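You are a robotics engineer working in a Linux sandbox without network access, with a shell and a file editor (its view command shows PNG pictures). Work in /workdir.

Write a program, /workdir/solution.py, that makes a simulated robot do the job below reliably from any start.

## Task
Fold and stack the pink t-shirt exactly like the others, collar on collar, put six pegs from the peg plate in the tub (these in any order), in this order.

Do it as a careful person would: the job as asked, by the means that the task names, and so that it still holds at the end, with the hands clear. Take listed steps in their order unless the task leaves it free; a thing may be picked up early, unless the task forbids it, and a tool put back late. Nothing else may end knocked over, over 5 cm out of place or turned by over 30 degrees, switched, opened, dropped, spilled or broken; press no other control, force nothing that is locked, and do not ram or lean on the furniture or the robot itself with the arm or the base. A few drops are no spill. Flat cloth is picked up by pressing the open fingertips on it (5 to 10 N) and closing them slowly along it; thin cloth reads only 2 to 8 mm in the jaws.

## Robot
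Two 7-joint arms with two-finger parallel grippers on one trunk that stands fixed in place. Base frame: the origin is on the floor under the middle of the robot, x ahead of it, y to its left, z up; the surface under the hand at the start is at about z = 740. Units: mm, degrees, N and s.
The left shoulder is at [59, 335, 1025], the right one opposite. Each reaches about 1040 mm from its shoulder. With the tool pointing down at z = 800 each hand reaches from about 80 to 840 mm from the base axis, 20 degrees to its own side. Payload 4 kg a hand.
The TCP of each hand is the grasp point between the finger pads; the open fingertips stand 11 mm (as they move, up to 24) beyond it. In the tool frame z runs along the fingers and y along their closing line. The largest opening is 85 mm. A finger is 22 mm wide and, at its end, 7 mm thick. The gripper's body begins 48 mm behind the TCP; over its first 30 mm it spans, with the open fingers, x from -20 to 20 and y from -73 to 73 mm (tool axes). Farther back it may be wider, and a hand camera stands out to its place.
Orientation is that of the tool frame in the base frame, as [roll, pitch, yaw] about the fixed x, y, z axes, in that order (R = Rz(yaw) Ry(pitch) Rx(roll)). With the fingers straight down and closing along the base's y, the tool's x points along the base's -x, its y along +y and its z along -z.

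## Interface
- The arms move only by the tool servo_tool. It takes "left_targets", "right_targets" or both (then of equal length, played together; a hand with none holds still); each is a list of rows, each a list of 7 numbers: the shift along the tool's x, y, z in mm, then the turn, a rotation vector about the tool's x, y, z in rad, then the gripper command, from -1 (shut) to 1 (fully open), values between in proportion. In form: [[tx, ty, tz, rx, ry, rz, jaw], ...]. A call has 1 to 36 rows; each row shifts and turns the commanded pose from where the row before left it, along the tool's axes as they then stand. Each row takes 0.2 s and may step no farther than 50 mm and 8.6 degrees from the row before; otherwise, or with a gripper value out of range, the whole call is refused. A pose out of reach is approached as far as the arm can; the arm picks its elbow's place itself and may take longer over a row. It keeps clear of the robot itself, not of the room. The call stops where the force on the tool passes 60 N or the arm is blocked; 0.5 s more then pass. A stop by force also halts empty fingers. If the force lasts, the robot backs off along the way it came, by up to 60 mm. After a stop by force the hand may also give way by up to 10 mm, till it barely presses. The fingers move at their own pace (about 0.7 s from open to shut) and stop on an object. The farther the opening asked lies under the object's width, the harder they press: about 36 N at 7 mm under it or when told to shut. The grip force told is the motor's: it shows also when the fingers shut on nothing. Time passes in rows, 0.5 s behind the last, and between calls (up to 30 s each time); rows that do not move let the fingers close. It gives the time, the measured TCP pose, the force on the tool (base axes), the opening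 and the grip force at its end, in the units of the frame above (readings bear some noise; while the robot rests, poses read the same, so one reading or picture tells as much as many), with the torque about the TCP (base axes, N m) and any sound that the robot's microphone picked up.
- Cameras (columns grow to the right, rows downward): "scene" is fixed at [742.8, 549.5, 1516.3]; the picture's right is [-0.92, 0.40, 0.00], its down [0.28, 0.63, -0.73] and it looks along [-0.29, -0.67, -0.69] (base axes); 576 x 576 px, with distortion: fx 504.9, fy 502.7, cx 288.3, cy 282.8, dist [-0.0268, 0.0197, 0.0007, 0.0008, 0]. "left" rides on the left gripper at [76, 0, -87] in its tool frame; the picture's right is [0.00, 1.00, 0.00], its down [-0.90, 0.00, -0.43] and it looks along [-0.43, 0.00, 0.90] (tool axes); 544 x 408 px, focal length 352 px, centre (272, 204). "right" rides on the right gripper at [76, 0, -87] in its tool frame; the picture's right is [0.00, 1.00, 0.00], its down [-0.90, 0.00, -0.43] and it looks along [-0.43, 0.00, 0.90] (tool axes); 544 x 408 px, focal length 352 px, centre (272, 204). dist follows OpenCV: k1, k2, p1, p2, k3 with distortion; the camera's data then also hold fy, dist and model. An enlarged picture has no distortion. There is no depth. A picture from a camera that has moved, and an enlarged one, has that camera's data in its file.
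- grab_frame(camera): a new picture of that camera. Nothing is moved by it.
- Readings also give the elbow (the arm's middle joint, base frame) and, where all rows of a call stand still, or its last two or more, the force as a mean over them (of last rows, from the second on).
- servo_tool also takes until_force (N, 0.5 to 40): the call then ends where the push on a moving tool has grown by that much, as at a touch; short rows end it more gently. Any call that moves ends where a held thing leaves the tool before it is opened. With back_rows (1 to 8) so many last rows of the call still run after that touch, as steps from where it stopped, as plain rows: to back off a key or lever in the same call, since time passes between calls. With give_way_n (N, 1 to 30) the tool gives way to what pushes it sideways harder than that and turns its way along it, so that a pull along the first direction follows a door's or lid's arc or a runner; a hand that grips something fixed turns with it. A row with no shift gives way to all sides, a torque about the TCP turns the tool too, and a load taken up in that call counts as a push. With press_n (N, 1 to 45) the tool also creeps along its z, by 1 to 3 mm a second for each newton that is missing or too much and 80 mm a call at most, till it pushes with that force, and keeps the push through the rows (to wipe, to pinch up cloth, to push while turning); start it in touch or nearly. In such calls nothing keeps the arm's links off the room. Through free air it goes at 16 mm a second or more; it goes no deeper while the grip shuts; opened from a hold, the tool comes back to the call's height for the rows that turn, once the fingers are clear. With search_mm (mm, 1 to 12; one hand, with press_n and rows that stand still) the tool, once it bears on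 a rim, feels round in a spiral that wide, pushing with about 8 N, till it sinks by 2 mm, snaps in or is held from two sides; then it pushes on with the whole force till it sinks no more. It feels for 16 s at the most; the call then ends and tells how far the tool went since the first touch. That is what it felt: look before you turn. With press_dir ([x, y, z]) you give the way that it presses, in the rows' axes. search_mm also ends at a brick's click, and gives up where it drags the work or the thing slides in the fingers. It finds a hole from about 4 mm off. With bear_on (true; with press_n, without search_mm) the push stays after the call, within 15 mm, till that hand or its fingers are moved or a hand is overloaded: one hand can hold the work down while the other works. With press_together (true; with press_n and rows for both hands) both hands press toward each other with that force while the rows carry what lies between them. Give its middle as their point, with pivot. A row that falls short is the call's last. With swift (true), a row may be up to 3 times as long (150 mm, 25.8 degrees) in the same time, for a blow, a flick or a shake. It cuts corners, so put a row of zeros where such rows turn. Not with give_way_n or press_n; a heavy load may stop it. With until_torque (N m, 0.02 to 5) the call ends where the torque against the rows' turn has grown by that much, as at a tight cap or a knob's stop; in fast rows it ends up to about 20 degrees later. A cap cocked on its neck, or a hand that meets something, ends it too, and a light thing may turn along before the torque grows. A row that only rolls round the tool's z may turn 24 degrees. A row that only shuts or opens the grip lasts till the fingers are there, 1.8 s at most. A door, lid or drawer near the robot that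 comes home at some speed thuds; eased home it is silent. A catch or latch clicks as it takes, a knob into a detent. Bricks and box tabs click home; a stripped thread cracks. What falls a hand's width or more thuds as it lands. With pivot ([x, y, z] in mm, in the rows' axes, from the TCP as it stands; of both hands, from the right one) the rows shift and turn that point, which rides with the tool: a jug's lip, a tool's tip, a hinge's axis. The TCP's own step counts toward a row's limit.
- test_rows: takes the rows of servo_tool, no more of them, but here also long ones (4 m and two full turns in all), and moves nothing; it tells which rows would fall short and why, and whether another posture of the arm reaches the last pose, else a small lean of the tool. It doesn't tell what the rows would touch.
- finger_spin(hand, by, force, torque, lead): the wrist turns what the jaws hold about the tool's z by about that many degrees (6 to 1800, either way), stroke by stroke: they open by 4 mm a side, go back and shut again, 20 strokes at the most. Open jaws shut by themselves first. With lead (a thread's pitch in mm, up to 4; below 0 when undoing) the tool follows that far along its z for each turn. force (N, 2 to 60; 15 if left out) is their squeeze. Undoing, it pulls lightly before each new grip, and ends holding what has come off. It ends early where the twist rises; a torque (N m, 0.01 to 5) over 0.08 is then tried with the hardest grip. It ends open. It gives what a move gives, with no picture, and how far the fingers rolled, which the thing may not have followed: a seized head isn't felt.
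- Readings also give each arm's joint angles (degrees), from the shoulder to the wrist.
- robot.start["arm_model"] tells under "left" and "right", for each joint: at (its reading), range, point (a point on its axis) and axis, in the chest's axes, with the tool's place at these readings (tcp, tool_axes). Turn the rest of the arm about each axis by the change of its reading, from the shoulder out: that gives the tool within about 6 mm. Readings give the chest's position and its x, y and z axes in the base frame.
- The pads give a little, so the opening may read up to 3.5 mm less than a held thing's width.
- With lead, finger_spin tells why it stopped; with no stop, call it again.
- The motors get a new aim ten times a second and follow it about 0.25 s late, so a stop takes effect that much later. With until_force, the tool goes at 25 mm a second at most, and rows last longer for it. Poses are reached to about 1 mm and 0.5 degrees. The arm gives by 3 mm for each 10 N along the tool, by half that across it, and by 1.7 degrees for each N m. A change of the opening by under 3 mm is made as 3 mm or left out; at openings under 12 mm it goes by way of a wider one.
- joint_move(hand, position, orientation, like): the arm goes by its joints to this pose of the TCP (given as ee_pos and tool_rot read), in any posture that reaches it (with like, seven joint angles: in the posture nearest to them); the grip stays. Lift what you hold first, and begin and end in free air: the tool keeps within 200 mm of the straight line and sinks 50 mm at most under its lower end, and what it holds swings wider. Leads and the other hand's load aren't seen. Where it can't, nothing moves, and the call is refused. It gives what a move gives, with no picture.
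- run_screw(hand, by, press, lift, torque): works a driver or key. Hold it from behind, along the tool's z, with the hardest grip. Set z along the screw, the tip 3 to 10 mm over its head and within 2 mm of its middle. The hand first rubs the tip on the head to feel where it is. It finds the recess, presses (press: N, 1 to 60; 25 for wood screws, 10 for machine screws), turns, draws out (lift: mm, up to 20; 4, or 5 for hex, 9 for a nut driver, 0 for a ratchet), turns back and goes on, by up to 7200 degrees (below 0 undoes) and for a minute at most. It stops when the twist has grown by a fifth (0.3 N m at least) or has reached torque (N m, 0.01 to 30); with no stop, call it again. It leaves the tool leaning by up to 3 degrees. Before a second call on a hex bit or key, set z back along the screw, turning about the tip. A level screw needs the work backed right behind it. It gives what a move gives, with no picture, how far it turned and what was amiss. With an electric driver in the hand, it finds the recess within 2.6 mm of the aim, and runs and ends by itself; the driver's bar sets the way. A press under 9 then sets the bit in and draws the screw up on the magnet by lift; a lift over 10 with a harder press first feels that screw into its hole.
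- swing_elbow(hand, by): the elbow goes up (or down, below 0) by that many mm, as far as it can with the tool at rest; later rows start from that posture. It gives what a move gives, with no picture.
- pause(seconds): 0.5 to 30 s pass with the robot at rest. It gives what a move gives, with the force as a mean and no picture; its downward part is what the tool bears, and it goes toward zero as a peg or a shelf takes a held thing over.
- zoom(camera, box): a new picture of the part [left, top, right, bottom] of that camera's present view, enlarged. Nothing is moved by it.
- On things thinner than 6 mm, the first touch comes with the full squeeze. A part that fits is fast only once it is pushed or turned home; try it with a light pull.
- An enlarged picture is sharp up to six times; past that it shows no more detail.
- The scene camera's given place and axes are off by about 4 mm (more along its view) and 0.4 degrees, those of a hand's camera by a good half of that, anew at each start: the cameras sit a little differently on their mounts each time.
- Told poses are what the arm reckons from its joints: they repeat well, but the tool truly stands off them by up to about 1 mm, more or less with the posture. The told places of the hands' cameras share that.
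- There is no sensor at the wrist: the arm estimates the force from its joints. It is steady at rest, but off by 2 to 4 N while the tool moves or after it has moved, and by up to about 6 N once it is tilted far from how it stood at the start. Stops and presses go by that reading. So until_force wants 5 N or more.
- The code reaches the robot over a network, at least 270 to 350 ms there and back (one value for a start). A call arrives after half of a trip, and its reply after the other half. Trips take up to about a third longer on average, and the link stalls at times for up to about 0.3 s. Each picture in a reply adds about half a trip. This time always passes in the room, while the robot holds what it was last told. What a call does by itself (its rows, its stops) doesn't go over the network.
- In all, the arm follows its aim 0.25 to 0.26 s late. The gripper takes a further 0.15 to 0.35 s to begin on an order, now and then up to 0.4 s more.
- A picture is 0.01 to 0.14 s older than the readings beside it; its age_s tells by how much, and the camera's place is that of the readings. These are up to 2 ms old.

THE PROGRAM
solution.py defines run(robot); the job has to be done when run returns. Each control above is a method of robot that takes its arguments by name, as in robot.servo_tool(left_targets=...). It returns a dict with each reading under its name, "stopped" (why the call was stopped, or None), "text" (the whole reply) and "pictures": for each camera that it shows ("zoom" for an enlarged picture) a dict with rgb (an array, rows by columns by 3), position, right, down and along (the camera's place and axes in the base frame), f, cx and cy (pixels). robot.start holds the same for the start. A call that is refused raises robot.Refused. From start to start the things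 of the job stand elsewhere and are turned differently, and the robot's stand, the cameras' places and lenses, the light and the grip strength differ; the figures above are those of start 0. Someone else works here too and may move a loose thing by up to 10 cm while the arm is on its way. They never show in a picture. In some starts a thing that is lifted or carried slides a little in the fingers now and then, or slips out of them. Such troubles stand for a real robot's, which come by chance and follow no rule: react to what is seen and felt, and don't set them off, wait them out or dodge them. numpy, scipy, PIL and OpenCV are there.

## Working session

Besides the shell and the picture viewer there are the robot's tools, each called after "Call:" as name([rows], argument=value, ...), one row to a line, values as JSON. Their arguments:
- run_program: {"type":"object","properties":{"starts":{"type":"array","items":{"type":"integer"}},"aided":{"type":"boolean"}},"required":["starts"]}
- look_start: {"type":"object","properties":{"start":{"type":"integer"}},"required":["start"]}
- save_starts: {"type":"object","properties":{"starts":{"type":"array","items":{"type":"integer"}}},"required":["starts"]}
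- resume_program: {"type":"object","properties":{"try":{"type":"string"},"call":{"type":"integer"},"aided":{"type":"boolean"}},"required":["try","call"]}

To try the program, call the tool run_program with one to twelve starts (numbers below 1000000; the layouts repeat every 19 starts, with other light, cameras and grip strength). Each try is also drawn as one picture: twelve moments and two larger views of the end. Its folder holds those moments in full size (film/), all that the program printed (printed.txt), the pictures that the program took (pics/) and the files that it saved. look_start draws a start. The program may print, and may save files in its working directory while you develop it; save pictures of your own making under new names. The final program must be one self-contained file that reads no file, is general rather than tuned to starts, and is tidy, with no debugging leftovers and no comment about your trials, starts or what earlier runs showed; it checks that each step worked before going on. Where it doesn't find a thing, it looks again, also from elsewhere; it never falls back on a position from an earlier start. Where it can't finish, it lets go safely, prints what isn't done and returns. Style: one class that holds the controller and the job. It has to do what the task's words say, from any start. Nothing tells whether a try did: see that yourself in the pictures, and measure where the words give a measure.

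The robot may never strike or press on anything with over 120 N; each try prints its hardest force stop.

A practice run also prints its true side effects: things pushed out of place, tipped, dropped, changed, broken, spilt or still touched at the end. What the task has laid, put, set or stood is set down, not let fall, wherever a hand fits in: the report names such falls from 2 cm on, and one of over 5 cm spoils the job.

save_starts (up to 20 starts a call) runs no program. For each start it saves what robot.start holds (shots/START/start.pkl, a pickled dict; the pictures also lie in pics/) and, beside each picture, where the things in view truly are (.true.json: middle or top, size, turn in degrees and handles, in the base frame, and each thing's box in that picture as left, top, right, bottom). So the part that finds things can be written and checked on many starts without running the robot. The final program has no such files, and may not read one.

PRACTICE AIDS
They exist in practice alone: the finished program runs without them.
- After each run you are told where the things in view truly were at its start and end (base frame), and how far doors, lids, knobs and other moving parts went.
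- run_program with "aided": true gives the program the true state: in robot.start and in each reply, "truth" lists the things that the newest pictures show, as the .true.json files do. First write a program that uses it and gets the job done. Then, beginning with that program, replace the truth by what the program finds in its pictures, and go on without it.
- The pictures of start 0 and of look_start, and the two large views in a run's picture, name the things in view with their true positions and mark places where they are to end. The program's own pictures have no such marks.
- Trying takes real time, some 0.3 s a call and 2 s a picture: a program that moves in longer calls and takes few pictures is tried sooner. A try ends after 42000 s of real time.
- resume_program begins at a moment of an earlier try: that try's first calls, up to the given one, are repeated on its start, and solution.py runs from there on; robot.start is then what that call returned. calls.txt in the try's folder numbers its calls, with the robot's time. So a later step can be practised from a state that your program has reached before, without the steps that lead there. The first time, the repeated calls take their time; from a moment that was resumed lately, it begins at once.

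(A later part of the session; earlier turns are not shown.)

```bash
cd /workdir; cat src/c_arm.py
```

```text
# ---------------------------------------------------------------- poses
# A pose is (x, y, z of the TCP, azimuth of the tool's x, lean x, lean y, opening). The lean tells by how
# many degrees, and to which side, the fingers point away from straight down.

def tool_axes(poses):
    c, s = np.cos(np.radians(poses[..., 3])), np.sin(np.radians(poses[..., 3]))
    zero = np.zeros_like(c)
    upright = np.stack([c, s, zero, s, -c, zero, zero, zero, zero - 1], -1).reshape(*c.shape, 3, 3)
    return Rotation.from_rotvec(np.stack([poses[..., 5], -poses[..., 4], zero], -1), degrees=True).as_matrix() @ upright


def poses_at(points, az, leans, opening, offsets):
    """The poses that put the tool's points `offsets` at `points`, one for each lean."""
    poses = np.zeros((len(leans), 7))
    poses[:, 3], poses[:, 4:6], poses[:, 6] = az, leans, opening
    poses[:, :3] = points - (tool_axes(poses) @ np.asarray(offsets, float)[..., None])[..., 0]
    return poses


def strain(hand, poses):
    """How far (mm or degrees) poses lie outside the arm's comfortable range; 0 inside."""
    fingers = tool_axes(poses)[..., 2]
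    arm = poses[..., :3] - WRIST_TO_TCP * fingers - SHOULDER[hand]
    span = np.clip(norm(arm), 266, 712)[..., None]
    line = arm / norm(arm)[..., None]
    up = [0, 0, 1] - line[..., 2:] * line
    along = (span ** 2 + FOREARM ** 2 - UPPER_ARM ** 2) / (2 * span)
    forearm = (along * line - np.sqrt(FOREARM ** 2 - along ** 2) * up / (norm(up)[..., None] + 1e-9)) / FOREARM
    bend = np.degrees(np.arccos(np.clip((forearm * fingers).sum(-1), -1, 1)))
    return np.abs(norm(arm) - span[..., 0]) + np.maximum(bend - 106, 0) + np.maximum(110 - arm[..., 0], 0)


def carried(poses, points):
    """Where points of the tool frame are, for each pose."""
    return poses[:, None, :3] + np.einsum("nij,kj->nki", tool_axes(poses), np.asarray(points, float))


def gaps(left, right):
    """The room between the two hands, for each pair of poses."""
    centres, radii = HAND_BALLS[:, :3], HAND_BALLS[:, 3]
    apart = norm(carried(left, centres)[:, None, :, None] - carried(right, centres)[None, :, None])
    return (apart - radii - radii[:, None]).min((2, 3))


def outward(hand, point):
    return bearing(np.asarray(point[:2]) - SHOULDER[hand][:2])


def finger_length(opening):
    """How far the fingertips stand beyond the TCP."""
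    return TCP_TO_TIP - 57.15 * (1 - np.sqrt(1 - (opening / 114.3 - 0.103) ** 2))


def shifted(pose, by=(0, 0, 0), opening=None):
    return np.r_[pose[:3] + by, pose[3:6], pose[6] if opening is None else opening]


def servo_rows(path):
    rows = []
    for a, b in zip(path, path[1:]):
        axes = tool_axes(a)
        turn = Rotation.from_matrix(axes.T @ tool_axes(b)).as_rotvec()
        rows.append(np.r_[axes.T @ (b[:3] - a[:3]), turn, np.clip(b[6] / 42.5 - 1, -1, 1)].tolist())
    return rows


def clearance(free):
    """For each cell of a map, how far it lies inside the free part (below 0: outside)."""
    return MAP_CELL * (ndimage.distance_transform_edt(free) - ndimage.distance_transform_edt(~free))


LEANS = np.stack(np.meshgrid(np.arange(-100, 101, 4.0), np.arange(-100, 101, 4.0)), -1).reshape(-1, 2)


class Job:
    """Controls the two arms and does the job."""

    def __init__(self, robot):
        self.robot = robot
        self.now = robot.start
        self.aim = {}
        for hand in HANDS:
            roll = self.now[hand + "_joint angles"][6]
            self.aim[hand] = self.measured(hand, outward(hand, self.now[hand + "_ee_pos"]) - SIDE[hand] * roll)
        self.margin = 20
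        self.cells = MAP_ORIGIN + MAP_CELL * np.stack(np.mgrid[:MAP_SHAPE[0], :MAP_SHAPE[1]], -1)
        self.bare = np.zeros(MAP_SHAPE, bool)
        self.low = np.zeros(MAP_SHAPE, bool)
        self.views = []
        self.plan = self.pile = self.tray = self.frame = self.ring = None

    @staticmethod
    def retry(step, look):
        """Does a step; after a miss, looks and tries again."""
        for _ in range(2):
            try:
                return step()
            except Miss:
                look()
        return step()

    # ------------------------------------------------------------ moving

    def measured(self, hand, near_az):
        axes = Rotation.from_euler("xyz", self.now[hand + "_tool_rot"], degrees=True).as_matrix()
        fingers = axes[:, 2]
        lean = unit(bearing(fingers)) * bearing((-fingers[2], norm(fingers[:2])))
        upright = Rotation.from_rotvec([-lean[1], lean[0], 0.0], degrees=True).as_matrix() @ axes
        az = near_az + wrap(bearing(upright[:, 0]) - near_az)
        return np.r_[self.now[hand + "_ee_pos"], az, lean, self.now[hand + "_opening"]]

    def tip(self, hand):
        return self.aim[hand][:3] + TCP_TO_TIP * tool_axes(self.aim[hand])[:, 2]

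    def pose(self, hand, point, az=None, opening=None, lean=(0, 0), offset=(0, 0, TCP_TO_TIP), shun=()):
        """The pose with the fingertips at a point, as near to the wished lean as the arm allows.

        `shun` holds the bearings toward which the lean had better not give way."""
        az = self.aim[hand][3] if az is None else az
        opening = self.aim[hand][6] if opening is None else opening
        options = poses_at(point, az, LEANS + lean, opening, offset)
        cost = 20 * strain(hand, options) + norm(LEANS) + 1e3 * (norm(LEANS + lean) > 105)
        cost += sum(3 * np.maximum(LEANS @ unit(way), 0) for way in shun)
        return options[np.argmin(cost)]

    def raised(self, hand, pose, height):
        """A pose that much higher, leaning more if the arm needs it."""
        return self.pose(hand, pose[:3] + (0, 0, height), pose[3], pose[6], pose[4:6], (0, 0, 0))

    def best_hand(self, *points):
        """The hand that reaches all the points with the least lean."""
        def effort(hand):
            return max(norm(self.pose(hand, point)[4:6]) + 0.01 * norm(point - SHOULDER[hand]) for point in map(np.array, points))
        return min(HANDS, key=effort)

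    def move(self, routes, step=48.0, resumes=8, **options):
        """Takes the hands through their waypoints together; a waypoint is a pose or (pose, step).

        Returns False if the touch asked for in the options ended the move."""
        routes = {hand: route if isinstance(route, list) else [route] for hand, route in routes.items()}
        paths = {hand: [self.aim[hand]] for hand in routes}
        for k in range(max(map(len, routes.values()))):
            goals, count = {}, 1
            for hand, route in routes.items():
                goal = route[min(k, len(route) - 1)]
                goals[hand], pace = goal if isinstance(goal, tuple) else (goal, step)
                change = goals[hand] - paths[hand][-1]
                turn = abs(change[3]) + norm(change[4:6])
                count = max(count, norm(change[:3]) / pace, turn / 8)
            for hand, goal in goals.items():
                part = np.linspace(paths[hand][-1], goal, int(np.ceil(count - 1e-6)) + 1)[1:]
                part[:, 6] = goal[6]
                paths[hand].extend(part)
        count = len(paths[next(iter(paths))]) - 1
        for first in range(0, count, 36):
            parts = {hand: np.array(path[first:first + 37]) for hand, path in paths.items()}
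            rows = {hand + "_targets": servo_rows(part) for hand, part in parts.items()}
            self.now = self.robot.servo_tool(**rows, **options)
            stopped = self.now["stopped"] or ""
            cut = re.search(r"row (\d+)", stopped + "".join(str(text) for key, text in self.now.items() if "out of reach" in key))
            done = min(first + (int(cut[1]) if cut else 36), count)
            for hand, path in paths.items():
                self.aim[hand] = path[done].copy()
                if stopped or cut:
                    self.aim[hand][:6] = self.measured(hand, path[done][3])[:6]
            if not (stopped or cut):
                continue
            unloaded = max(norm(self.now[hand + "_contact_force"]) for hand in paths) < 8
            if stopped and "held thing" not in stopped and not (unloaded and "blocked;" in stopped):
                if "until_force" in options:
                    return False
                raise Mishap("the arm met something")
            if not resumes or not stopped and any(norm(self.aim[hand][:3] - path[done][:3]) > 30 for hand, path in paths.items()):
                raise Mishap("a place was out of reach")
            return self.move({hand: path[done + (not stopped):] for hand, path in paths.items()}, step, resumes - 1, **options)
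        return True

    def swing(self, hand, pose):
        """Goes to a pose by the joints, into the posture with the elbow up and the wrist unwound."""
        axes = tool_axes(pose)
        out = outward(hand, pose[:3] - WRIST_TO_TCP * axes[:, 2])
        like = [-SIDE[hand] * out, 15, 0, 80, 0, 80, float(np.clip(-SIDE[hand] * (pose[3] - out), -170, 170))]
        try:
            self.now = self.robot.joint_move(hand=hand, position=pose[:3].tolist(), like=like,
                                             orientation=Rotation.from_matrix(axes).as_euler("xyz", degrees=True).tolist())
            self.aim[hand][:6] = self.measured(hand, pose[3])[:6] if self.now["stopped"] else pose[:6]
        except self.robot.Refused:
            self.move({hand: pose})

    def straighten(self, hand):
        """The elbow sinks to one side over many moves, which uses up the joints' range."""
        joints = self.now[hand + "_joint angles"]
        if max(abs(joints[2]), abs(joints[4])) > 35:
            self.swing(hand, self.aim[hand].copy())

    def parked(self, hand, clear_of):
        """A pose high up on the hand's own side, well away from a place."""
        y = SIDE[hand] * max(260, SIDE[hand] * clear_of[1] + 500)
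        return self.pose(hand, (440, y, 1130), 0, 85, (20, 0))

    def alone(self, hand, pose, place_of_work):
        """Takes one empty hand to a pose and the other out of its way."""
        other = HANDS[hand == "left"]
        goals = {hand: pose, other: self.parked(other, place_of_work)}
        with suppress(Mishap):
            self.move({each: self.raised(each, self.aim[each], np.clip(920 - self.aim[each][2], 0, 200)) for each in HANDS}, resumes=0)
        try:
            self.move(goals)
        except Mishap:
            for each in (other, hand):
                self.swing(each, goals[each])
                self.aim[each][6] = goals[each][6]
        for each in HANDS:
            self.straighten(each)

    # ------------------------------------------------------------ looking

    def picture(self, hand):
        return self.robot.grab_frame(camera=hand)["pictures"][hand]

    def view(self, hand, point, distance, opening=85):
        """Looks down on a point, which comes to lie a little above the open fingers in the picture."""
        sight = np.array([76.0, 0.0, -87.0]) + distance * np.array([-0.35, 0.0, 0.937])
        self.alone(hand, self.pose(hand, point, 0, opening, (25, 0), sight), point)
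        return self.picture(hand)

    def chart(self, picture):
        """Enters in the map where a picture shows bare table, and where nothing but flat wooden things."""
        masks = colours(picture)
        self.views.append(picture)
        self.bare |= sample(picture, masks["table"], self.cells, TABLE) > 0.5
        self.low |= sample(picture, masks["table"] | masks["brown"], self.cells, TABLE) > 0.5
        labels, _ = ndimage.label(ndimage.binary_opening(self.bare, iterations=2))
        if labels.any():
            self.table = labels == 1 + np.argmax(np.bincount(labels.ravel())[1:])
        self.front, self.wall = np.percentile(self.cells[self.table][:, 0], 2), self.cells[self.table][:, 1].min()
        before = self.cells[..., 0] < self.front + 12
        self.room = clearance(self.table)
        self.tip_room = clearance(self.table | before)
        self.hand_room = clearance(ndimage.binary_closing(self.low, iterations=2) | before)

    @staticmethod
    def lookup(layer, points):
        cells = np.clip(np.rint((points[..., :2] - MAP_ORIGIN) / MAP_CELL).astype(int), 0, np.array(MAP_SHAPE) - 1)
        return layer[cells[..., 0], cells[..., 1]]

    def sweep(self):
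        """Pictures from high up all along the table, keeping well inside the part of it seen so far."""
        for hand, way in (("right", -1), ("left", 1)):
            y = 250.0 * way
            for _ in range(4):
                self.alone(hand, self.pose(hand, (490, y, 1290), 0, 85, (37, 0)), (490, y))
                picture = self.picture(hand)
                self.chart(picture)
                yield picture
                farther = min(way * y + 300, (way * self.cells[self.table][:, 1]).max() - 280, 760)
                if farther < way * y + 80:
                    break
                y = way * farther

    def search(self, find, what):
        """What `find` makes of the first picture that shows the thing."""
        for pictures in (self.views[::-1], self.sweep()):
            for picture in pictures:
                found = find(picture)
                if found is not None:
                    return found
        raise Mishap(f"{what} was not found")
```

```bash
cd /workdir; sed -n 1,260p src/d_job.py
```

```text
    # ------------------------------------------------------------ the lie of the table

    def survey(self):
        """Finds the pile and the free stretch of table where the shirt can be spread."""
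        for hand, y in (("left", 400), ("right", -200)):
            self.swing(hand, self.pose(hand, (494, y, 1290), 0, 85, (37, 0)))
        for hand in HANDS:
            self.chart(self.picture(hand))
        self.see_pile()
        self.chart(self.views.pop())
        self.plan_spread()
        for opening in (0, 85):
            self.chart(self.view_patch(opening))
        self.plan_spread()

    def see_pile(self):
        guess = self.pile
        for _ in range(4):
            if guess is None:
                guess = self.search(lambda picture: find_pile(picture)[0], "the pile")
            point = np.r_[guess[:2], PILE_TOP]
            self.views.append(self.view(self.best_hand(point), point, 440))
            found, whole = find_pile(self.views[-1])
            if found is not None:
                found[2] = guess[2] + wrap(found[2] - guess[2])
            tray = find_tray(self.views[-1], found) if whole and norm(found[:2] - guess[:2]) < 50 else None
            if tray is not None:
                self.pile, self.tray = found, tray
                return
            if found is None:
                self.views.clear()
            guess = found
        raise Mishap("the pile was not found")

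    def plan_spread(self):
        """Chooses the frame for the flat shirt: collar away, clear of other things and in reach of both hands."""
        inside = np.stack(np.meshgrid([-100, -35, 35, 100], np.arange(60, 400, 65)), -1).reshape(-1, 2)
        model = np.minimum(np.vstack([SHIRT[::2], inside]), [999, SHIRT_LENGTH - 10])
        necks = self.cells[::2, ::2][self.room[::2, ::2] > 0]
        options = []
        for turn in range(-16, 17, 4):
            spread = necks[:, None] + place(np.array([0, 0, 180 + turn]), model)
            cost = (np.maximum(25 - self.lookup(self.room, spread), 0) ** 2).mean(1) + 0.3 * abs(turn)
            cost += 0.05 * np.maximum(60 - self.lookup(self.room, spread[:, np.abs(model[:, 0]) > 150]).min(1), 0)
            for hand in HANDS:
                far = necks + place(np.array([0, 0, 180 + turn]), (SIDE[hand] * 142, 0))
                cost += 0.25 * np.maximum(norm(far - SHOULDER[hand][:2]) - 930, 0)
            options.append((cost.min(), np.r_[necks[np.argmin(cost)], 180 + turn]))
        self.plan = min(options, key=lambda option: option[0])[1]
        self.folder = self.best_hand(*(self.spot(u, v) for u in (-150, 150) for v in (100, 400)))

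    def spot(self, u, v, height=0):
        return np.r_[place(self.plan, (u, v)), TABLE + height]

    def view_patch(self, opening=85):
        return self.view(self.folder, self.spot(0, 190), 680, opening)

    def see_shirt(self):
        self.ring, _ = find_pink(self.view_patch(), TABLE + 6)
        if self.ring is None:
            raise Mishap("the shirt is not on the free part of the table")

    # ------------------------------------------------------------ handling cloth

    def touch_poses(self, hand, spot, inward, turn, opening, level, slack):
        """The best poses whose fingertips stand on a spot and close along the bearing `inward`, and their costs.

        The spot moves inward and the closing line turns as far as reach, nearby things and a later `turn` demand."""
        inset, off, side, tilt = (a.ravel() for a in np.meshgrid(
            [0, 6, 12, 20, 30, 42], np.arange(-slack, slack + 1, 10), [-90, 90], [-32, -24, -16, -8, 0, 8, 16, 24, 30, 36, 42, 48, 54]))
        out = outward(hand, spot)
        az = out + wrap(inward + off + side - out)
        points = np.c_[spot + inset[:, None] * unit(inward), np.full(len(az), level)]
        edges = np.c_[-9 * np.clip(tilt / 16, -1, 1), 0 * az, np.full(len(az), finger_length(opening))]
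        poses = poses_at(points, az, tilt[:, None] * unit(az), opening, edges)
        sections = ((11, opening / 2 + 8, finger_length(opening)), (14, opening / 2 + 30, -22), (20, opening / 8 + 63, -48))
        bulk = [(x * deep, y * wide, z) for x in (-1, 1) for y in (-1, 0, 1) for deep, wide, z in sections]
        bulk = carried(poses, bulk + [(x, y, -80) for x in (-38, 60, 100) for y in (-30, 30)])
        scrape = (np.maximum(10 - self.lookup(self.tip_room, bulk), 0) * (bulk[..., 2] < TABLE + 25)
                  + np.maximum(self.margin - self.lookup(self.hand_room, bulk), 0) * (bulk[..., 2] < TUB_RIM + 8)).max(1)
        twist = np.maximum(np.abs(az - out), np.abs(az + turn - out))
        cost = (10 * strain(hand, poses) + 6 * scrape + inset + 0.8 * np.abs(off) + 0.5 * np.abs(tilt)
                + 0.1 * twist + 10 * np.maximum(twist - 145, 0))
        best = np.argsort(cost)[:250]
        return poses[best], cost[best]

    def pinch(self, grips, opening=40, bias=1.0, level=TABLE, slack=30):
        """Pinches up cloth; a grip is (spot, bearing into the cloth, turn to follow).

        With a bias of 1 the inner finger stays where it is, so the cloth beyond it is not dragged."""
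        poses, costs = zip(*(self.touch_poses(hand, *grip, opening, level, slack) for hand, grip in grips.items()))
        total = costs[0] if len(grips) == 1 else costs[0][:, None] + costs[1] + 5 * np.maximum(28 - gaps(*poses), 0)
        touch = {hand: options[best] for hand, options, best in zip(grips, poses, np.unravel_index(np.argmin(total), total.shape))}
        self.log("touch", {hand: pose[3:6] for hand, pose in touch.items()}, total.min())
        self.move({hand: [self.raised(hand, pose, 170), shifted(pose, (0, 0, 85))] for hand, pose in touch.items()})
        if not self.move({hand: shifted(pose, (0, 0, 30 if level > TABLE else 22)) for hand, pose in touch.items()}, until_force=20):
            self.move({hand: shifted(pose, (0, 0, 120)) for hand, pose in touch.items()})
            self.margin += 10
            raise Miss("something stands in the hand's way")
        routes = {}
        for hand, pose in touch.items():
            _, across, fingers = tool_axes(pose).T
            across = across * np.sign(across[:2] @ unit(grips[hand][1]))
            pressed = shifted(pose, (0, 0, -3))
            routes[hand] = [(pressed, 10), pressed]
            for gap in [*np.arange(opening - 14, 0, -14), 0, 0, 0]:
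                rise = fingers * (finger_length(opening) - finger_length(gap))
                routes[hand].append(shifted(pressed, rise + across * bias * (opening - max(gap, 4)) / 2, gap))
        self.move(routes)
        self.confirm_grip(grips)

    def confirm_grip(self, hands):
        for _ in range(3):
            if max(self.now[hand + "_opening"] for hand in hands) > 11:
                self.now = self.robot.pause(seconds=0.7)
        if min(self.now[hand + "_opening"] for hand in hands) < EMPTY:
            self.let_go({hand: np.zeros(2) for hand in hands})
            raise Miss("the fingers caught nothing")

    def let_go(self, ways, comb=0, opening=40):
        """Opens the hands and draws them off, each its own way; `comb` mm of that stroke the cloth flat."""
        routes = {}
        for hand, way in ways.items():
            start, way = shifted(self.aim[hand], opening=opening), np.r_[way, 0]
            stroke = (shifted(start, way * comb + (0, 0, 2)), 14) if comb else shifted(start, way * 6 + (0, 0, 14))
            routes[hand] = [start, start, stroke, self.raised(hand, shifted(start, way * (comb + 12)), 60)]
        with suppress(Mishap):
            self.move(routes, resumes=2)

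    def release(self):
        """After a mishap: lowers whatever the hands still hold till it rests, and lets go."""
        laden = [hand for hand in HANDS if self.aim[hand][6] < 15 and self.now[hand + "_opening"] > EMPTY and self.tip(hand)[2] > TABLE + 40]
        if laden:
            with suppress(Mishap):
                self.move({hand: self.pose(hand, np.r_[self.tip(hand)[:2], TABLE + 15], lean=self.aim[hand][4:6]) for hand in laden}, until_force=8)
        self.let_go({hand: np.zeros(2) for hand in HANDS}, opening=30)

    def arc(self, hand, target, turn, lean, rise, count=7):
        """Waypoints that carry held cloth over to a target, as a page is turned."""
        start, route = self.tip(hand), []
        for part in np.arange(1, count + 1) / count:
            way = 0.35 * (1 - np.cos(np.pi * part)) + 0.3 * part
            point = start + (target - start) * way + (0, 0, rise * norm(target - start) * np.sin(np.pi * part))
            route.append(self.pose(hand, point, self.aim[hand][3] + turn * way, 0, (1 - way) * self.aim[hand][4:6] + way * np.asarray(lean)))
        return route

    def lay_with_both(self, turns, way, spans, comb=0):
        """Lifts what both hands hold, spreads it as far as it gives, and lays it down toward the robot."""
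        ahead = -unit(self.plan[2])
        azimuths = {hand: self.aim[hand][3] + turns[hand] for hand in HANDS}

        def poses(span, v, height, lean):
            return {hand: self.pose(hand, self.spot(SIDE[hand] * span / 2, v, height), azimuths[hand], 0, lean * ahead) for hand in HANDS}

        def apart():
            return norm(self.tip("left") - self.tip("right"))

        def pull():
            return np.subtract(self.now["right_contact_force"], self.now["left_contact_force"])[:2] @ unit(self.plan[2] - 90) / 2

        widest = spans[0]
        self.move({hand: [shifted(self.aim[hand], (0, 0, 60)), pose] for hand, pose in poses(min(apart(), widest), *way[0]).items()})
        if not self.move(poses(widest, *way[0]), 10, until_force=8) or pull() > 3:
            widest = apart() - 2 * pull()
        self.log("spread", widest, self.now["left_contact_force"], self.now["right_contact_force"])
        stations = [poses(min(span, widest), *point) for span, point in zip(spans, way)]
        self.move({hand: [station[hand] for station in stations] for hand in HANDS}, 45)
        self.let_go({hand: unit(heading(self.plan, (SIDE[hand], 1))) for hand in HANDS}, comb)

    # ------------------------------------------------------------ spreading the shirt

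    def draw_out_heap(self):
        """Takes the heap by its crown and trails it over the table, which leaves the sleeves at its tail."""
        def whole_heap(picture):
            ring, whole = find_pink(picture, TABLE + 25)
            return middle(ring) if ring is not None else None

        centre = self.search(whole_heap, "the pink shirt")
        hand = self.best_hand(np.r_[centre, TABLE + 65], self.spot(0, 40, 50))
        for _ in range(3):
            seen = whole_heap(self.view(hand, np.r_[centre, TABLE + 25], 450))
            if seen is None:
                raise Mishap("the pink shirt was not found")
            centre, off = seen, norm(seen - centre)
            if off < 40:
                break
        az = 21
        crown = self.pose(hand, np.r_[centre + 14 * unit(az), HEAP_TOP - 46], az, 85, 35 * unit(az))
        self.move({hand: [shifted(crown, (-50, -15, 120)), shifted(crown, (-30, -10, 50)), (crown, 30), shifted(crown, opening=0)]})
        self.confirm_grip([hand])
        self.move({hand: [shifted(self.aim[hand], (-15, 0, 60)), self.pose(hand, np.r_[centre - (45, 0), 1110], lean=crown[4:6])]})
        reach = [norm(self.spot(0, 250) - SHOULDER[each]) for each in HANDS]
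        u = np.clip(0.1 * (reach[0] - reach[1]), -45, 45)
        self.move({hand: self.pose(hand, self.spot(u, 315, 340), self.plan[2] - 270)})
        self.move({hand: [self.pose(hand, self.spot(u, v, height)) for v, height in ((315, 246), (175, 136), (35, 46))]})
        self.let_go({hand: np.zeros(2)}, opening=70)

    def corners(self, across, down):
        """For each hand, the outline's corner that lies farthest to its side and along v in this proportion."""
        return {hand: corner(self.ring, unit(heading(self.plan, (SIDE[hand] * across, down)))) for hand in HANDS}

    def spread_by_sleeves(self, down):
        """Hangs the shirt from its sleeves and lays it with the hem at the far end."""
        grips = {hand: (tip + 16 * inward, bearing(inward), 0) for hand, (tip, inward) in self.corners(1, down).items()}
        self.pinch(grips, bias=0.5, slack=70)
        self.lay_with_both(dict.fromkeys(HANDS, 0), SLEEVE_LAY, [400, 400, 400, 400, 340, 290])

    def turn_over_by_hem(self):
        turns = {hand: -90 * SIDE[hand] for hand in HANDS}
        self.pinch({hand: (tip + 16 * inward, heading(self.plan, (-SIDE[hand], 1)), turns[hand])
                    for hand, (tip, inward) in self.corners(0.6, -1).items()}, bias=0.5)
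        self.lay_with_both(turns, HEM_LAY, [SHIRT_WIDTH - 40] * len(HEM_LAY), HEM_COMB)

    def flatten(self):
        """Lays the shirt out again and again till it lies flat on its front, collar at the far end."""
        self.retry(self.draw_out_heap, self.views.clear)
        down = 0.55
        self.see_shirt()
        for worst in (11, 14, 18, 24):
            self.retry(lambda: self.spread_by_sleeves(down), self.see_shirt)
            self.see_shirt()
            self.retry(self.turn_over_by_hem, self.see_shirt)
            self.see_shirt()
            self.frame, misfit = fit_shirt(self.ring)
            body, collar = np.abs(SHIRT[:, 0]) < SHIRT_WIDTH / 2 + 1, SHIRT[:, 1] < 20
            self.log("fit", self.frame - self.plan, misfit.mean(), misfit[body].mean(), misfit[collar].mean())
            if max(misfit[body].mean(), misfit[collar].mean()) < worst and abs(wrap(self.frame[2] - self.plan[2])) < 20:
                return
            down = -0.2
        raise Mishap("the shirt would not lie flat")

    # ------------------------------------------------------------ folding

    def track(self, still):
        """Looks again and moves the shirt's frame with the part of the outline that should be unchanged."""
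        before = local(self.frame, self.ring[::6])
        self.see_shirt()
        frame, _ = register(before[still(*before.T)], self.ring, self.frame)
        self.log("track", frame - self.frame)
        self.frame = frame

    def edge(self, side, v):
        """How far out the outline lies on one side at a level v."""
        outline = local(self.frame, self.ring)
        level = np.abs(outline[:, 1] - v) < 15
        return (side * outline[level, 0]).max() if level.any() else 0.0

    def side_corner(self, side, down, among):
        return corner(self.ring, unit(heading(self.frame, (side, down))), among(local(self.frame, self.ring)[:, 1]))

    def carry_over(self, side, target, height, turn, lean):
        """Turns the held part of one side over onto the shirt's back and lets go."""
        hand, over = self.folder, unit(heading(self.frame, (-side, 0)))
        self.move({hand: self.arc(hand, np.r_[place(self.frame, target), TABLE + height], turn, -lean * over, 0.36)}, 35)
        self.let_go({hand: over}, 0, 28)
        self.track(lambda u, v: side * u < 55)
        self.log("edges", [self.edge(side, v) for v in (60, 130, 200, 300, 400)])

    def fold_hem_corner(self, side, crease):
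        tip, inward = self.side_corner(side, 0.7, lambda v: v > 300)
```

```bash
cd /workdir; sed -n 260,510p src/d_job.py
```

```text
        tip, inward = self.side_corner(side, 0.7, lambda v: v > 300)
        self.pinch({self.folder: (tip + 16 * inward, bearing(inward), -70 * side)})
        u, v = local(self.frame, self.tip(self.folder)[:2])
        self.log("hem tip", local(self.frame, tip), bearing(inward), "held", u, v)
        self.carry_over(side, (side * (2 * crease + HEM_SLACK) - u, v - 5), 16, -70 * side, 35)
        if self.edge(side, 420) > crease + 40:
            raise Miss("a corner of the hem did not stay folded")

    def fold_sleeve(self, side, crease, reach):
        """`reach` tells how far out the sleeve's tip would lie if it were smoothed."""
        tip = local(self.frame, self.side_corner(side, 0, lambda v: v < 260)[0])
        self.pinch({self.folder: (place(self.frame, tip + (-13 * side, 4)), heading(self.frame, (-side, 0.1)), 0)}, slack=60)
        u, v = local(self.frame, self.tip(self.folder)[:2])
        self.log("sleeve tip", tip, "held", u, v, "line", crease)
        self.carry_over(side, (side * (2 * crease - reach) + tip[0] - u, v - SLEEVE_PULL), 18 if side > 0 else 26, 0, 45)
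        if max(self.edge(side, v) for v in range(60, 260, 25)) > crease + 45:
            raise Miss("a sleeve did not stay folded")

    def fold_sides(self):
        """Folds each side in, the hem first. The second crease makes up half of what the first is off."""
        crease = CREASE
        for side in (1, -1):
            reach = 0.3 * SLEEVE_TIP[0] + 0.7 * max(self.edge(side, v) for v in range(60, 200, 25))
            self.retry(lambda: self.fold_hem_corner(side, crease), self.see_shirt)
            self.retry(lambda: self.fold_sleeve(side, crease, reach), self.see_shirt)
            crease += np.clip(0.5 * (crease + 2 - np.mean([self.edge(side, v) for v in (80, 150, 220)])), -8, 8)

    def pinch_near_end(self, frame, turns, **options):
        """Takes the end of the shirt that a frame's v points to by its two corners. Gives the places held."""
        outline = local(frame, self.ring)
        end = outline[outline[:, 1] > outline[:, 1].max() - 45, 0]
        grips = {}
        for hand in HANDS:
            u = (end.max() + end.min()) / 2 + SIDE[hand] * max(np.ptp(end) / 2 - 24, 57)
            v = outline[np.abs(outline[:, 0] - np.clip(u, end.min(), end.max())) < 12, 1].max()
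            grips[hand] = (place(frame, (u, v - 16)), frame[2] + 180, turns[hand])
        self.pinch(grips, slack=10, **options)
        return np.array([local(frame, self.tip(hand)[:2]) for hand in HANDS])

    def fold_in_half(self):
        """Brings the hem up to the collar with both hands, or as near to it as each can reach."""
        up = -unit(self.frame[2])
        held = self.pinch_near_end(self.frame, dict.fromkeys(HANDS, 0), bias=0.5)
        centre = np.mean([self.edge(1, v) - self.edge(-1, v) for v in (70, 100, 130)]) / 2
        routes = {}
        for hand, (u, v) in zip(HANDS, held - (held[:, 0].mean() - centre, 0)):
            stop, lean = HEM_STOP + np.clip(SHIRT_LENGTH - 28 - v, -10, 30), self.aim[hand][4:6] + 25 * up
            for short in range(0, 50, 7):
                end = np.r_[place(self.frame, (u, stop + short)), TABLE + 24]
                if norm(self.pose(hand, end, lean=lean)[4:6]) < 72:
                    break
            self.log("half", hand, u, v, stop, short)
            routes[hand] = self.arc(hand, end, 0, lean, 0.36, 8)
        self.move(routes, 35)
        self.let_go(dict.fromkeys(HANDS, up), 25, 34)

    def see_packet(self):
        """The frame of the folded shirt (its middle, with v toward the fold) and its width and length."""
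        self.see_shirt()
        centre, _, _, along = box(self.ring)
        packet = np.r_[centre, self.frame[2] + wrap(along - self.frame[2], 90)]
        size = np.ptp(local(packet, self.ring), axis=0)
        self.log("packet", packet, size, "in frame", local(self.frame, self.ring).min(0), local(self.frame, self.ring).max(0))
        if not (np.abs(size - (PILE_WIDTH + 8, PILE_LENGTH + 4)) < 38).all():
            raise Mishap("the folded shirt has not the size of the others")
        return packet, size

    # ------------------------------------------------------------ stacking

    def plan_tray(self, packet, size):
        """The tray's way to where both hands can lay the shirt on it: it slides, turns on the spot and slides on."""
        home = self.tray
        overhang = (self.cells[..., 0] > max(self.front - 88, 150)) & (self.cells[..., 0] < self.front + 20)
        free = self.table | overhang | (np.abs(local(home, self.cells)) < TRAY_HALF + 22).all(-1)
        room = clearance(ndimage.binary_closing(free, iterations=4) & (np.abs(local(packet, self.cells)) > size / 2).any(-1))
        spots = self.cells[::3, ::3][room[::3, ::3] > 90]
        spots = spots[local(packet, spots)[:, 0] < 120]
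        parts = np.linspace(0, 1, 11)[1:, None, None]

        def crowding(frames):
            rims = place(frames[..., None, :], TRAY[::5])
            return 4 * np.maximum(20 - self.lookup(room, rims).min(-1), 0) + 0.7 * np.maximum(self.front - 25 - rims[..., 0].min(-1), 0)

        def stretch(frames, hand, u):
            wrists = place(frames, (u, TRAY_HALF[1] + 60))
            reach = norm(wrists - SHOULDER[hand][:2])
            return np.maximum(285 - reach, 0) + 0.4 * np.maximum(reach - 700, 0) + 3 * np.maximum(self.wall + 90 - wrists[..., 1], 0)

        options = []
        for yaw in (-190, -180, -170, -160):
            ends = np.c_[spots, np.full(len(spots), yaw)]
            cost = crowding(ends) + 0.02 * norm(spots - home[:2]) + 0.4 * abs(yaw + 175)
            for hand, (v, most) in product(HANDS, ((148, 970), (-92, 920))):
                tips = place(ends, (SIDE[hand] * 66, v))
                reach = norm(tips - SHOULDER[hand][:2])
                cost += np.maximum(reach - most, 0) + 0.15 * np.maximum(reach - most + 120, 0) + 0.5 * np.maximum(240 - tips[:, 0], 0)
            for hand, u in product(HANDS, (-78, 78)):
                whole = [0, 0, 360 * (hand == "left")]
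                total = cost + stretch(ends, hand, u)
                way = [home, np.c_[spots, np.full(len(spots), home[2])], ends + whole, ends[np.argmin(total)] + whole]
                legs = [(a + parts * (b - a), norm((b - a)[:, :2])) for a, b in zip(way, way[1:])]
                detour = sum((crowding(frames) + stretch(frames, hand, u)).max(0) + 0.02 * length for frames, length in legs)
                best = np.argmin(detour)
                options.append((total.min() + detour[best], [way[1][best], way[2][best], way[3]]))
        self.log("tray plans", sorted(option[0] for option in options)[:3])
        return min(options, key=lambda option: option[0])[1]

    @staticmethod
    def rim_poses(trays, grip, gap, inside):
        """Poses astride the rim at the tray's collar end, the inner finger so far inside it."""
        u, twist, *lean = grip
        height = max(0.5 - (gap + 7) * np.sin(np.radians(lean[1])), 3) + max(11 * np.sin(np.radians(abs(lean[0]))), 1.5)
        points = np.c_[place(trays, (u, TRAY_HALF[1] - inside)), np.full(len(trays), TABLE + height)]
        inner = (0, -np.sin(np.radians(twist)) * gap / 2, finger_length(gap))
        return poses_at(points, trays[:, 2] + twist, place(trays * [0, 0, 1], lean), gap, [inner])

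    def tray_grip(self, way):
        """The tray's frames along a way, and the hand and the grip that take it along with the least effort."""
        trays = [self.tray]
        for goal in way:
            change = goal - trays[-1]
            trays.extend(np.linspace(trays[-1], goal, 2 + int(max(norm(change[:2]) / 40, abs(change[2]) / 7)))[1:])
        trays = np.array(trays)

        def effort(hand, *grip):
            poses = self.rim_poses(trays, grip, 4, 4)
            twist = np.abs(poses[:, 3] - [outward(hand, pose) for pose in poses]).max()
            wall = np.maximum(self.wall + 75 - (poses[:, 1] - WRIST_TO_TCP * tool_axes(poses)[:, 1, 2]), 0)
            u, _, sideways, inward = grip
            over_pile = max(inward - 4 + np.sign(u) * sideways / 3, 0) if inward > 4 else 0
            return (3 * (strain(hand, poses) + wall).max() + 0.5 * abs(sideways) + 2 * (inward + 12) + 20 * over_pile
                    + 0.1 * twist + 5 * max(twist - 135, 0))

        grips = product(HANDS, (-78, 78), (-270, -90, 90, 270), range(-48, 49, 12), (-12, -4, 4, 8, 12))
        cost, hand, *grip = min((effort(*grip), *grip) for grip in grips)
        return cost, trays, hand, grip

    def move_tray(self, way, look):
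        """Takes the tray through the frames of `way`: in one grip if a hand can, else in a new one for each leg."""
        for leg in [way] if self.tray_grip(way)[0] < 70 else [[goal] for goal in way]:
            for near in (8, 22, 30, 40):
                misses = [norm((goal - self.tray) * (1, 1, 2)) for goal in leg]
                if misses[-1] < near:
                    break
                try:
                    self.slide_tray(leg[np.argmin(misses):])
                except Mishap:
                    self.release()
                look()
            else:
                raise Mishap("the tray would not move")

    def slide_tray(self, way):
        """Takes the tray by its rim and slides it through the frames of `way`."""
        cost, trays, hand, grip = self.tray_grip(way)
        self.log("tray", trays[0], *way, "grip", hand, grip, cost)
        astride, held = self.rim_poses(trays[:1], grip, 26, 12)[0], self.rim_poses(trays, grip, 4, 4)
        held[:, 6] = 0
        self.alone(hand, self.raised(hand, astride, 160), astride)
        self.move({hand: [self.raised(hand, astride, 75), shifted(astride, (0, 0, 20))]})
        if not self.move({hand: astride}, 8, until_force=10) and self.aim[hand][2] > astride[2] + 3:
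            self.move({hand: self.raised(hand, astride, 120)})
            raise Miss("the fingers did not get round the tray's rim")
        self.move({hand: [(astride + held[0]) / 2, held[0], held[0], held[0]]})
        self.confirm_grip([hand])
        self.follow_tray(trays[-1])
        self.move({hand: list(held[1:])}, 25)
        astride = self.rim_poses(trays[-1:], grip, 20, 8)[0]
        self.move({hand: [astride, astride, (shifted(astride, (0, 0, 25)), 15), self.raised(hand, astride, 110)]})

    def follow_tray(self, tray):
        self.pile = np.r_[place(tray, local(self.tray, self.pile[:2])), self.pile[2] + tray[2] - self.tray[2]]
        self.tray = tray

    def transfer(self, packet, size):
        """Lifts the folded shirt by its fold and draws it over the collar end of the pile, which turns it face up."""
        turn = wrap(self.pile[2] - packet[2])
        held = self.pinch_near_end(packet, {hand: turn - outward(hand, self.pile) + outward(hand, packet) for hand in HANDS},
                                   opening=46, bias=0)
        outline = local(packet, self.ring)
        shoulders = outline[outline[:, 1] < 0, 0]
        offsets = {hand: spot - ((shoulders.min() + shoulders.max()) / 4, held[:, 1].mean()) for hand, spot in zip(HANDS, held)}
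        pinched = {hand: self.aim[hand] for hand in HANDS}
        start = np.r_[place(packet, (0, held[:, 1].mean())), packet[2]]
        end = np.r_[place(self.pile, (0, STACK_END + size[1] / 2 - held[:, 1].mean() - 22 - (PILE_LENGTH + size[1]) / 4)), packet[2] + turn]
        self.log("transfer", held, "turn", turn)

        def carry(stations):
            """A station is the frame between the hands, its height, and how far the fingers trail."""
            return {hand: [self.pose(hand, np.r_[place(frame, offsets[hand]), z], pinched[hand][3] + frame[2] - start[2], 0,
                                     place(frame * [0, 0, 1], local(start * [0, 0, 1], pinched[hand][4:6]) + (0, trail)), shun=[90 * SIDE[hand]])
                           for frame, z, trail in stations] for hand in HANDS}

        def along(frame, v):
            return np.r_[place(frame, (0, v)), frame[2]]

        self.move(carry([(along(start, -25), TABLE + 80, 0), (along(start, -90), TABLE + 230, 0)]
                        + [(frame, PILE_TOP + 245, 0) for frame in np.linspace(along(start, -60), along(end, STACK_LAY[0][0]), 7)]), 40)
        self.move(carry([(along(end, v), PILE_TOP + height, trail) for v, height, trail in STACK_LAY]), 30)
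        self.log("laid", {hand: self.aim[hand][3:6] for hand in HANDS})
        self.let_go({hand: unit(heading(end, (0.5 * SIDE[hand], -1))) for hand in HANDS}, 0, 32)

    def see_stack(self):
        """Looks at the tray once the pink shirt should be on it."""
        for distance in (440, 620):
            point = np.r_[self.pile[:2], PILE_TOP]
            picture = self.view(self.best_hand(point), point, distance)
            self.ring, _ = find_pink(picture, PILE_TOP + 18)
            for centre in [self.tray[:2]] + ([] if self.ring is None else [middle(self.ring)]):
                tray = find_tray(picture, np.r_[centre, self.tray[2]])
                if tray is not None:
                    self.log("tray moved", tray - self.tray)
                    return self.follow_tray(tray)

    def check_stack(self):
        if self.ring is None:
            raise Mishap("the shirt is not on the pile")
        outline = local(self.pile, self.ring)
        beyond = np.array([-outline.min(0), outline.max(0)]) - (PILE_WIDTH / 2, PILE_LENGTH / 2)
        self.log("stacked", self.pile, beyond, "fill", area(self.ring) / np.prod(box(self.ring)[1:3]))
        if np.abs(beyond).max() > 33:
            raise Mishap("the shirt does not lie square on the pile")

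    def stack(self):
        """The pile stands out of one hand's reach and faces away, so its tray is fetched and put back afterwards."""
        self.see_pile()
        home, way = self.tray, self.plan_tray(*self.see_packet())
        try:
            self.move_tray(way, self.see_pile)
            self.retry(lambda: self.transfer(*self.see_packet()), self.see_pile)
        except Mishap:
            self.release()
            raise
        finally:
            self.see_stack()
            self.move_tray([way[1], way[0], home] if abs(self.tray[2] - home[2]) > 30 else [home], self.see_stack)
        self.check_stack()

    def do_shirt(self):
        self.survey()
        self.flatten()
        self.fold_sides()
        self.retry(self.fold_in_half, self.see_shirt)
        self.stack()
```

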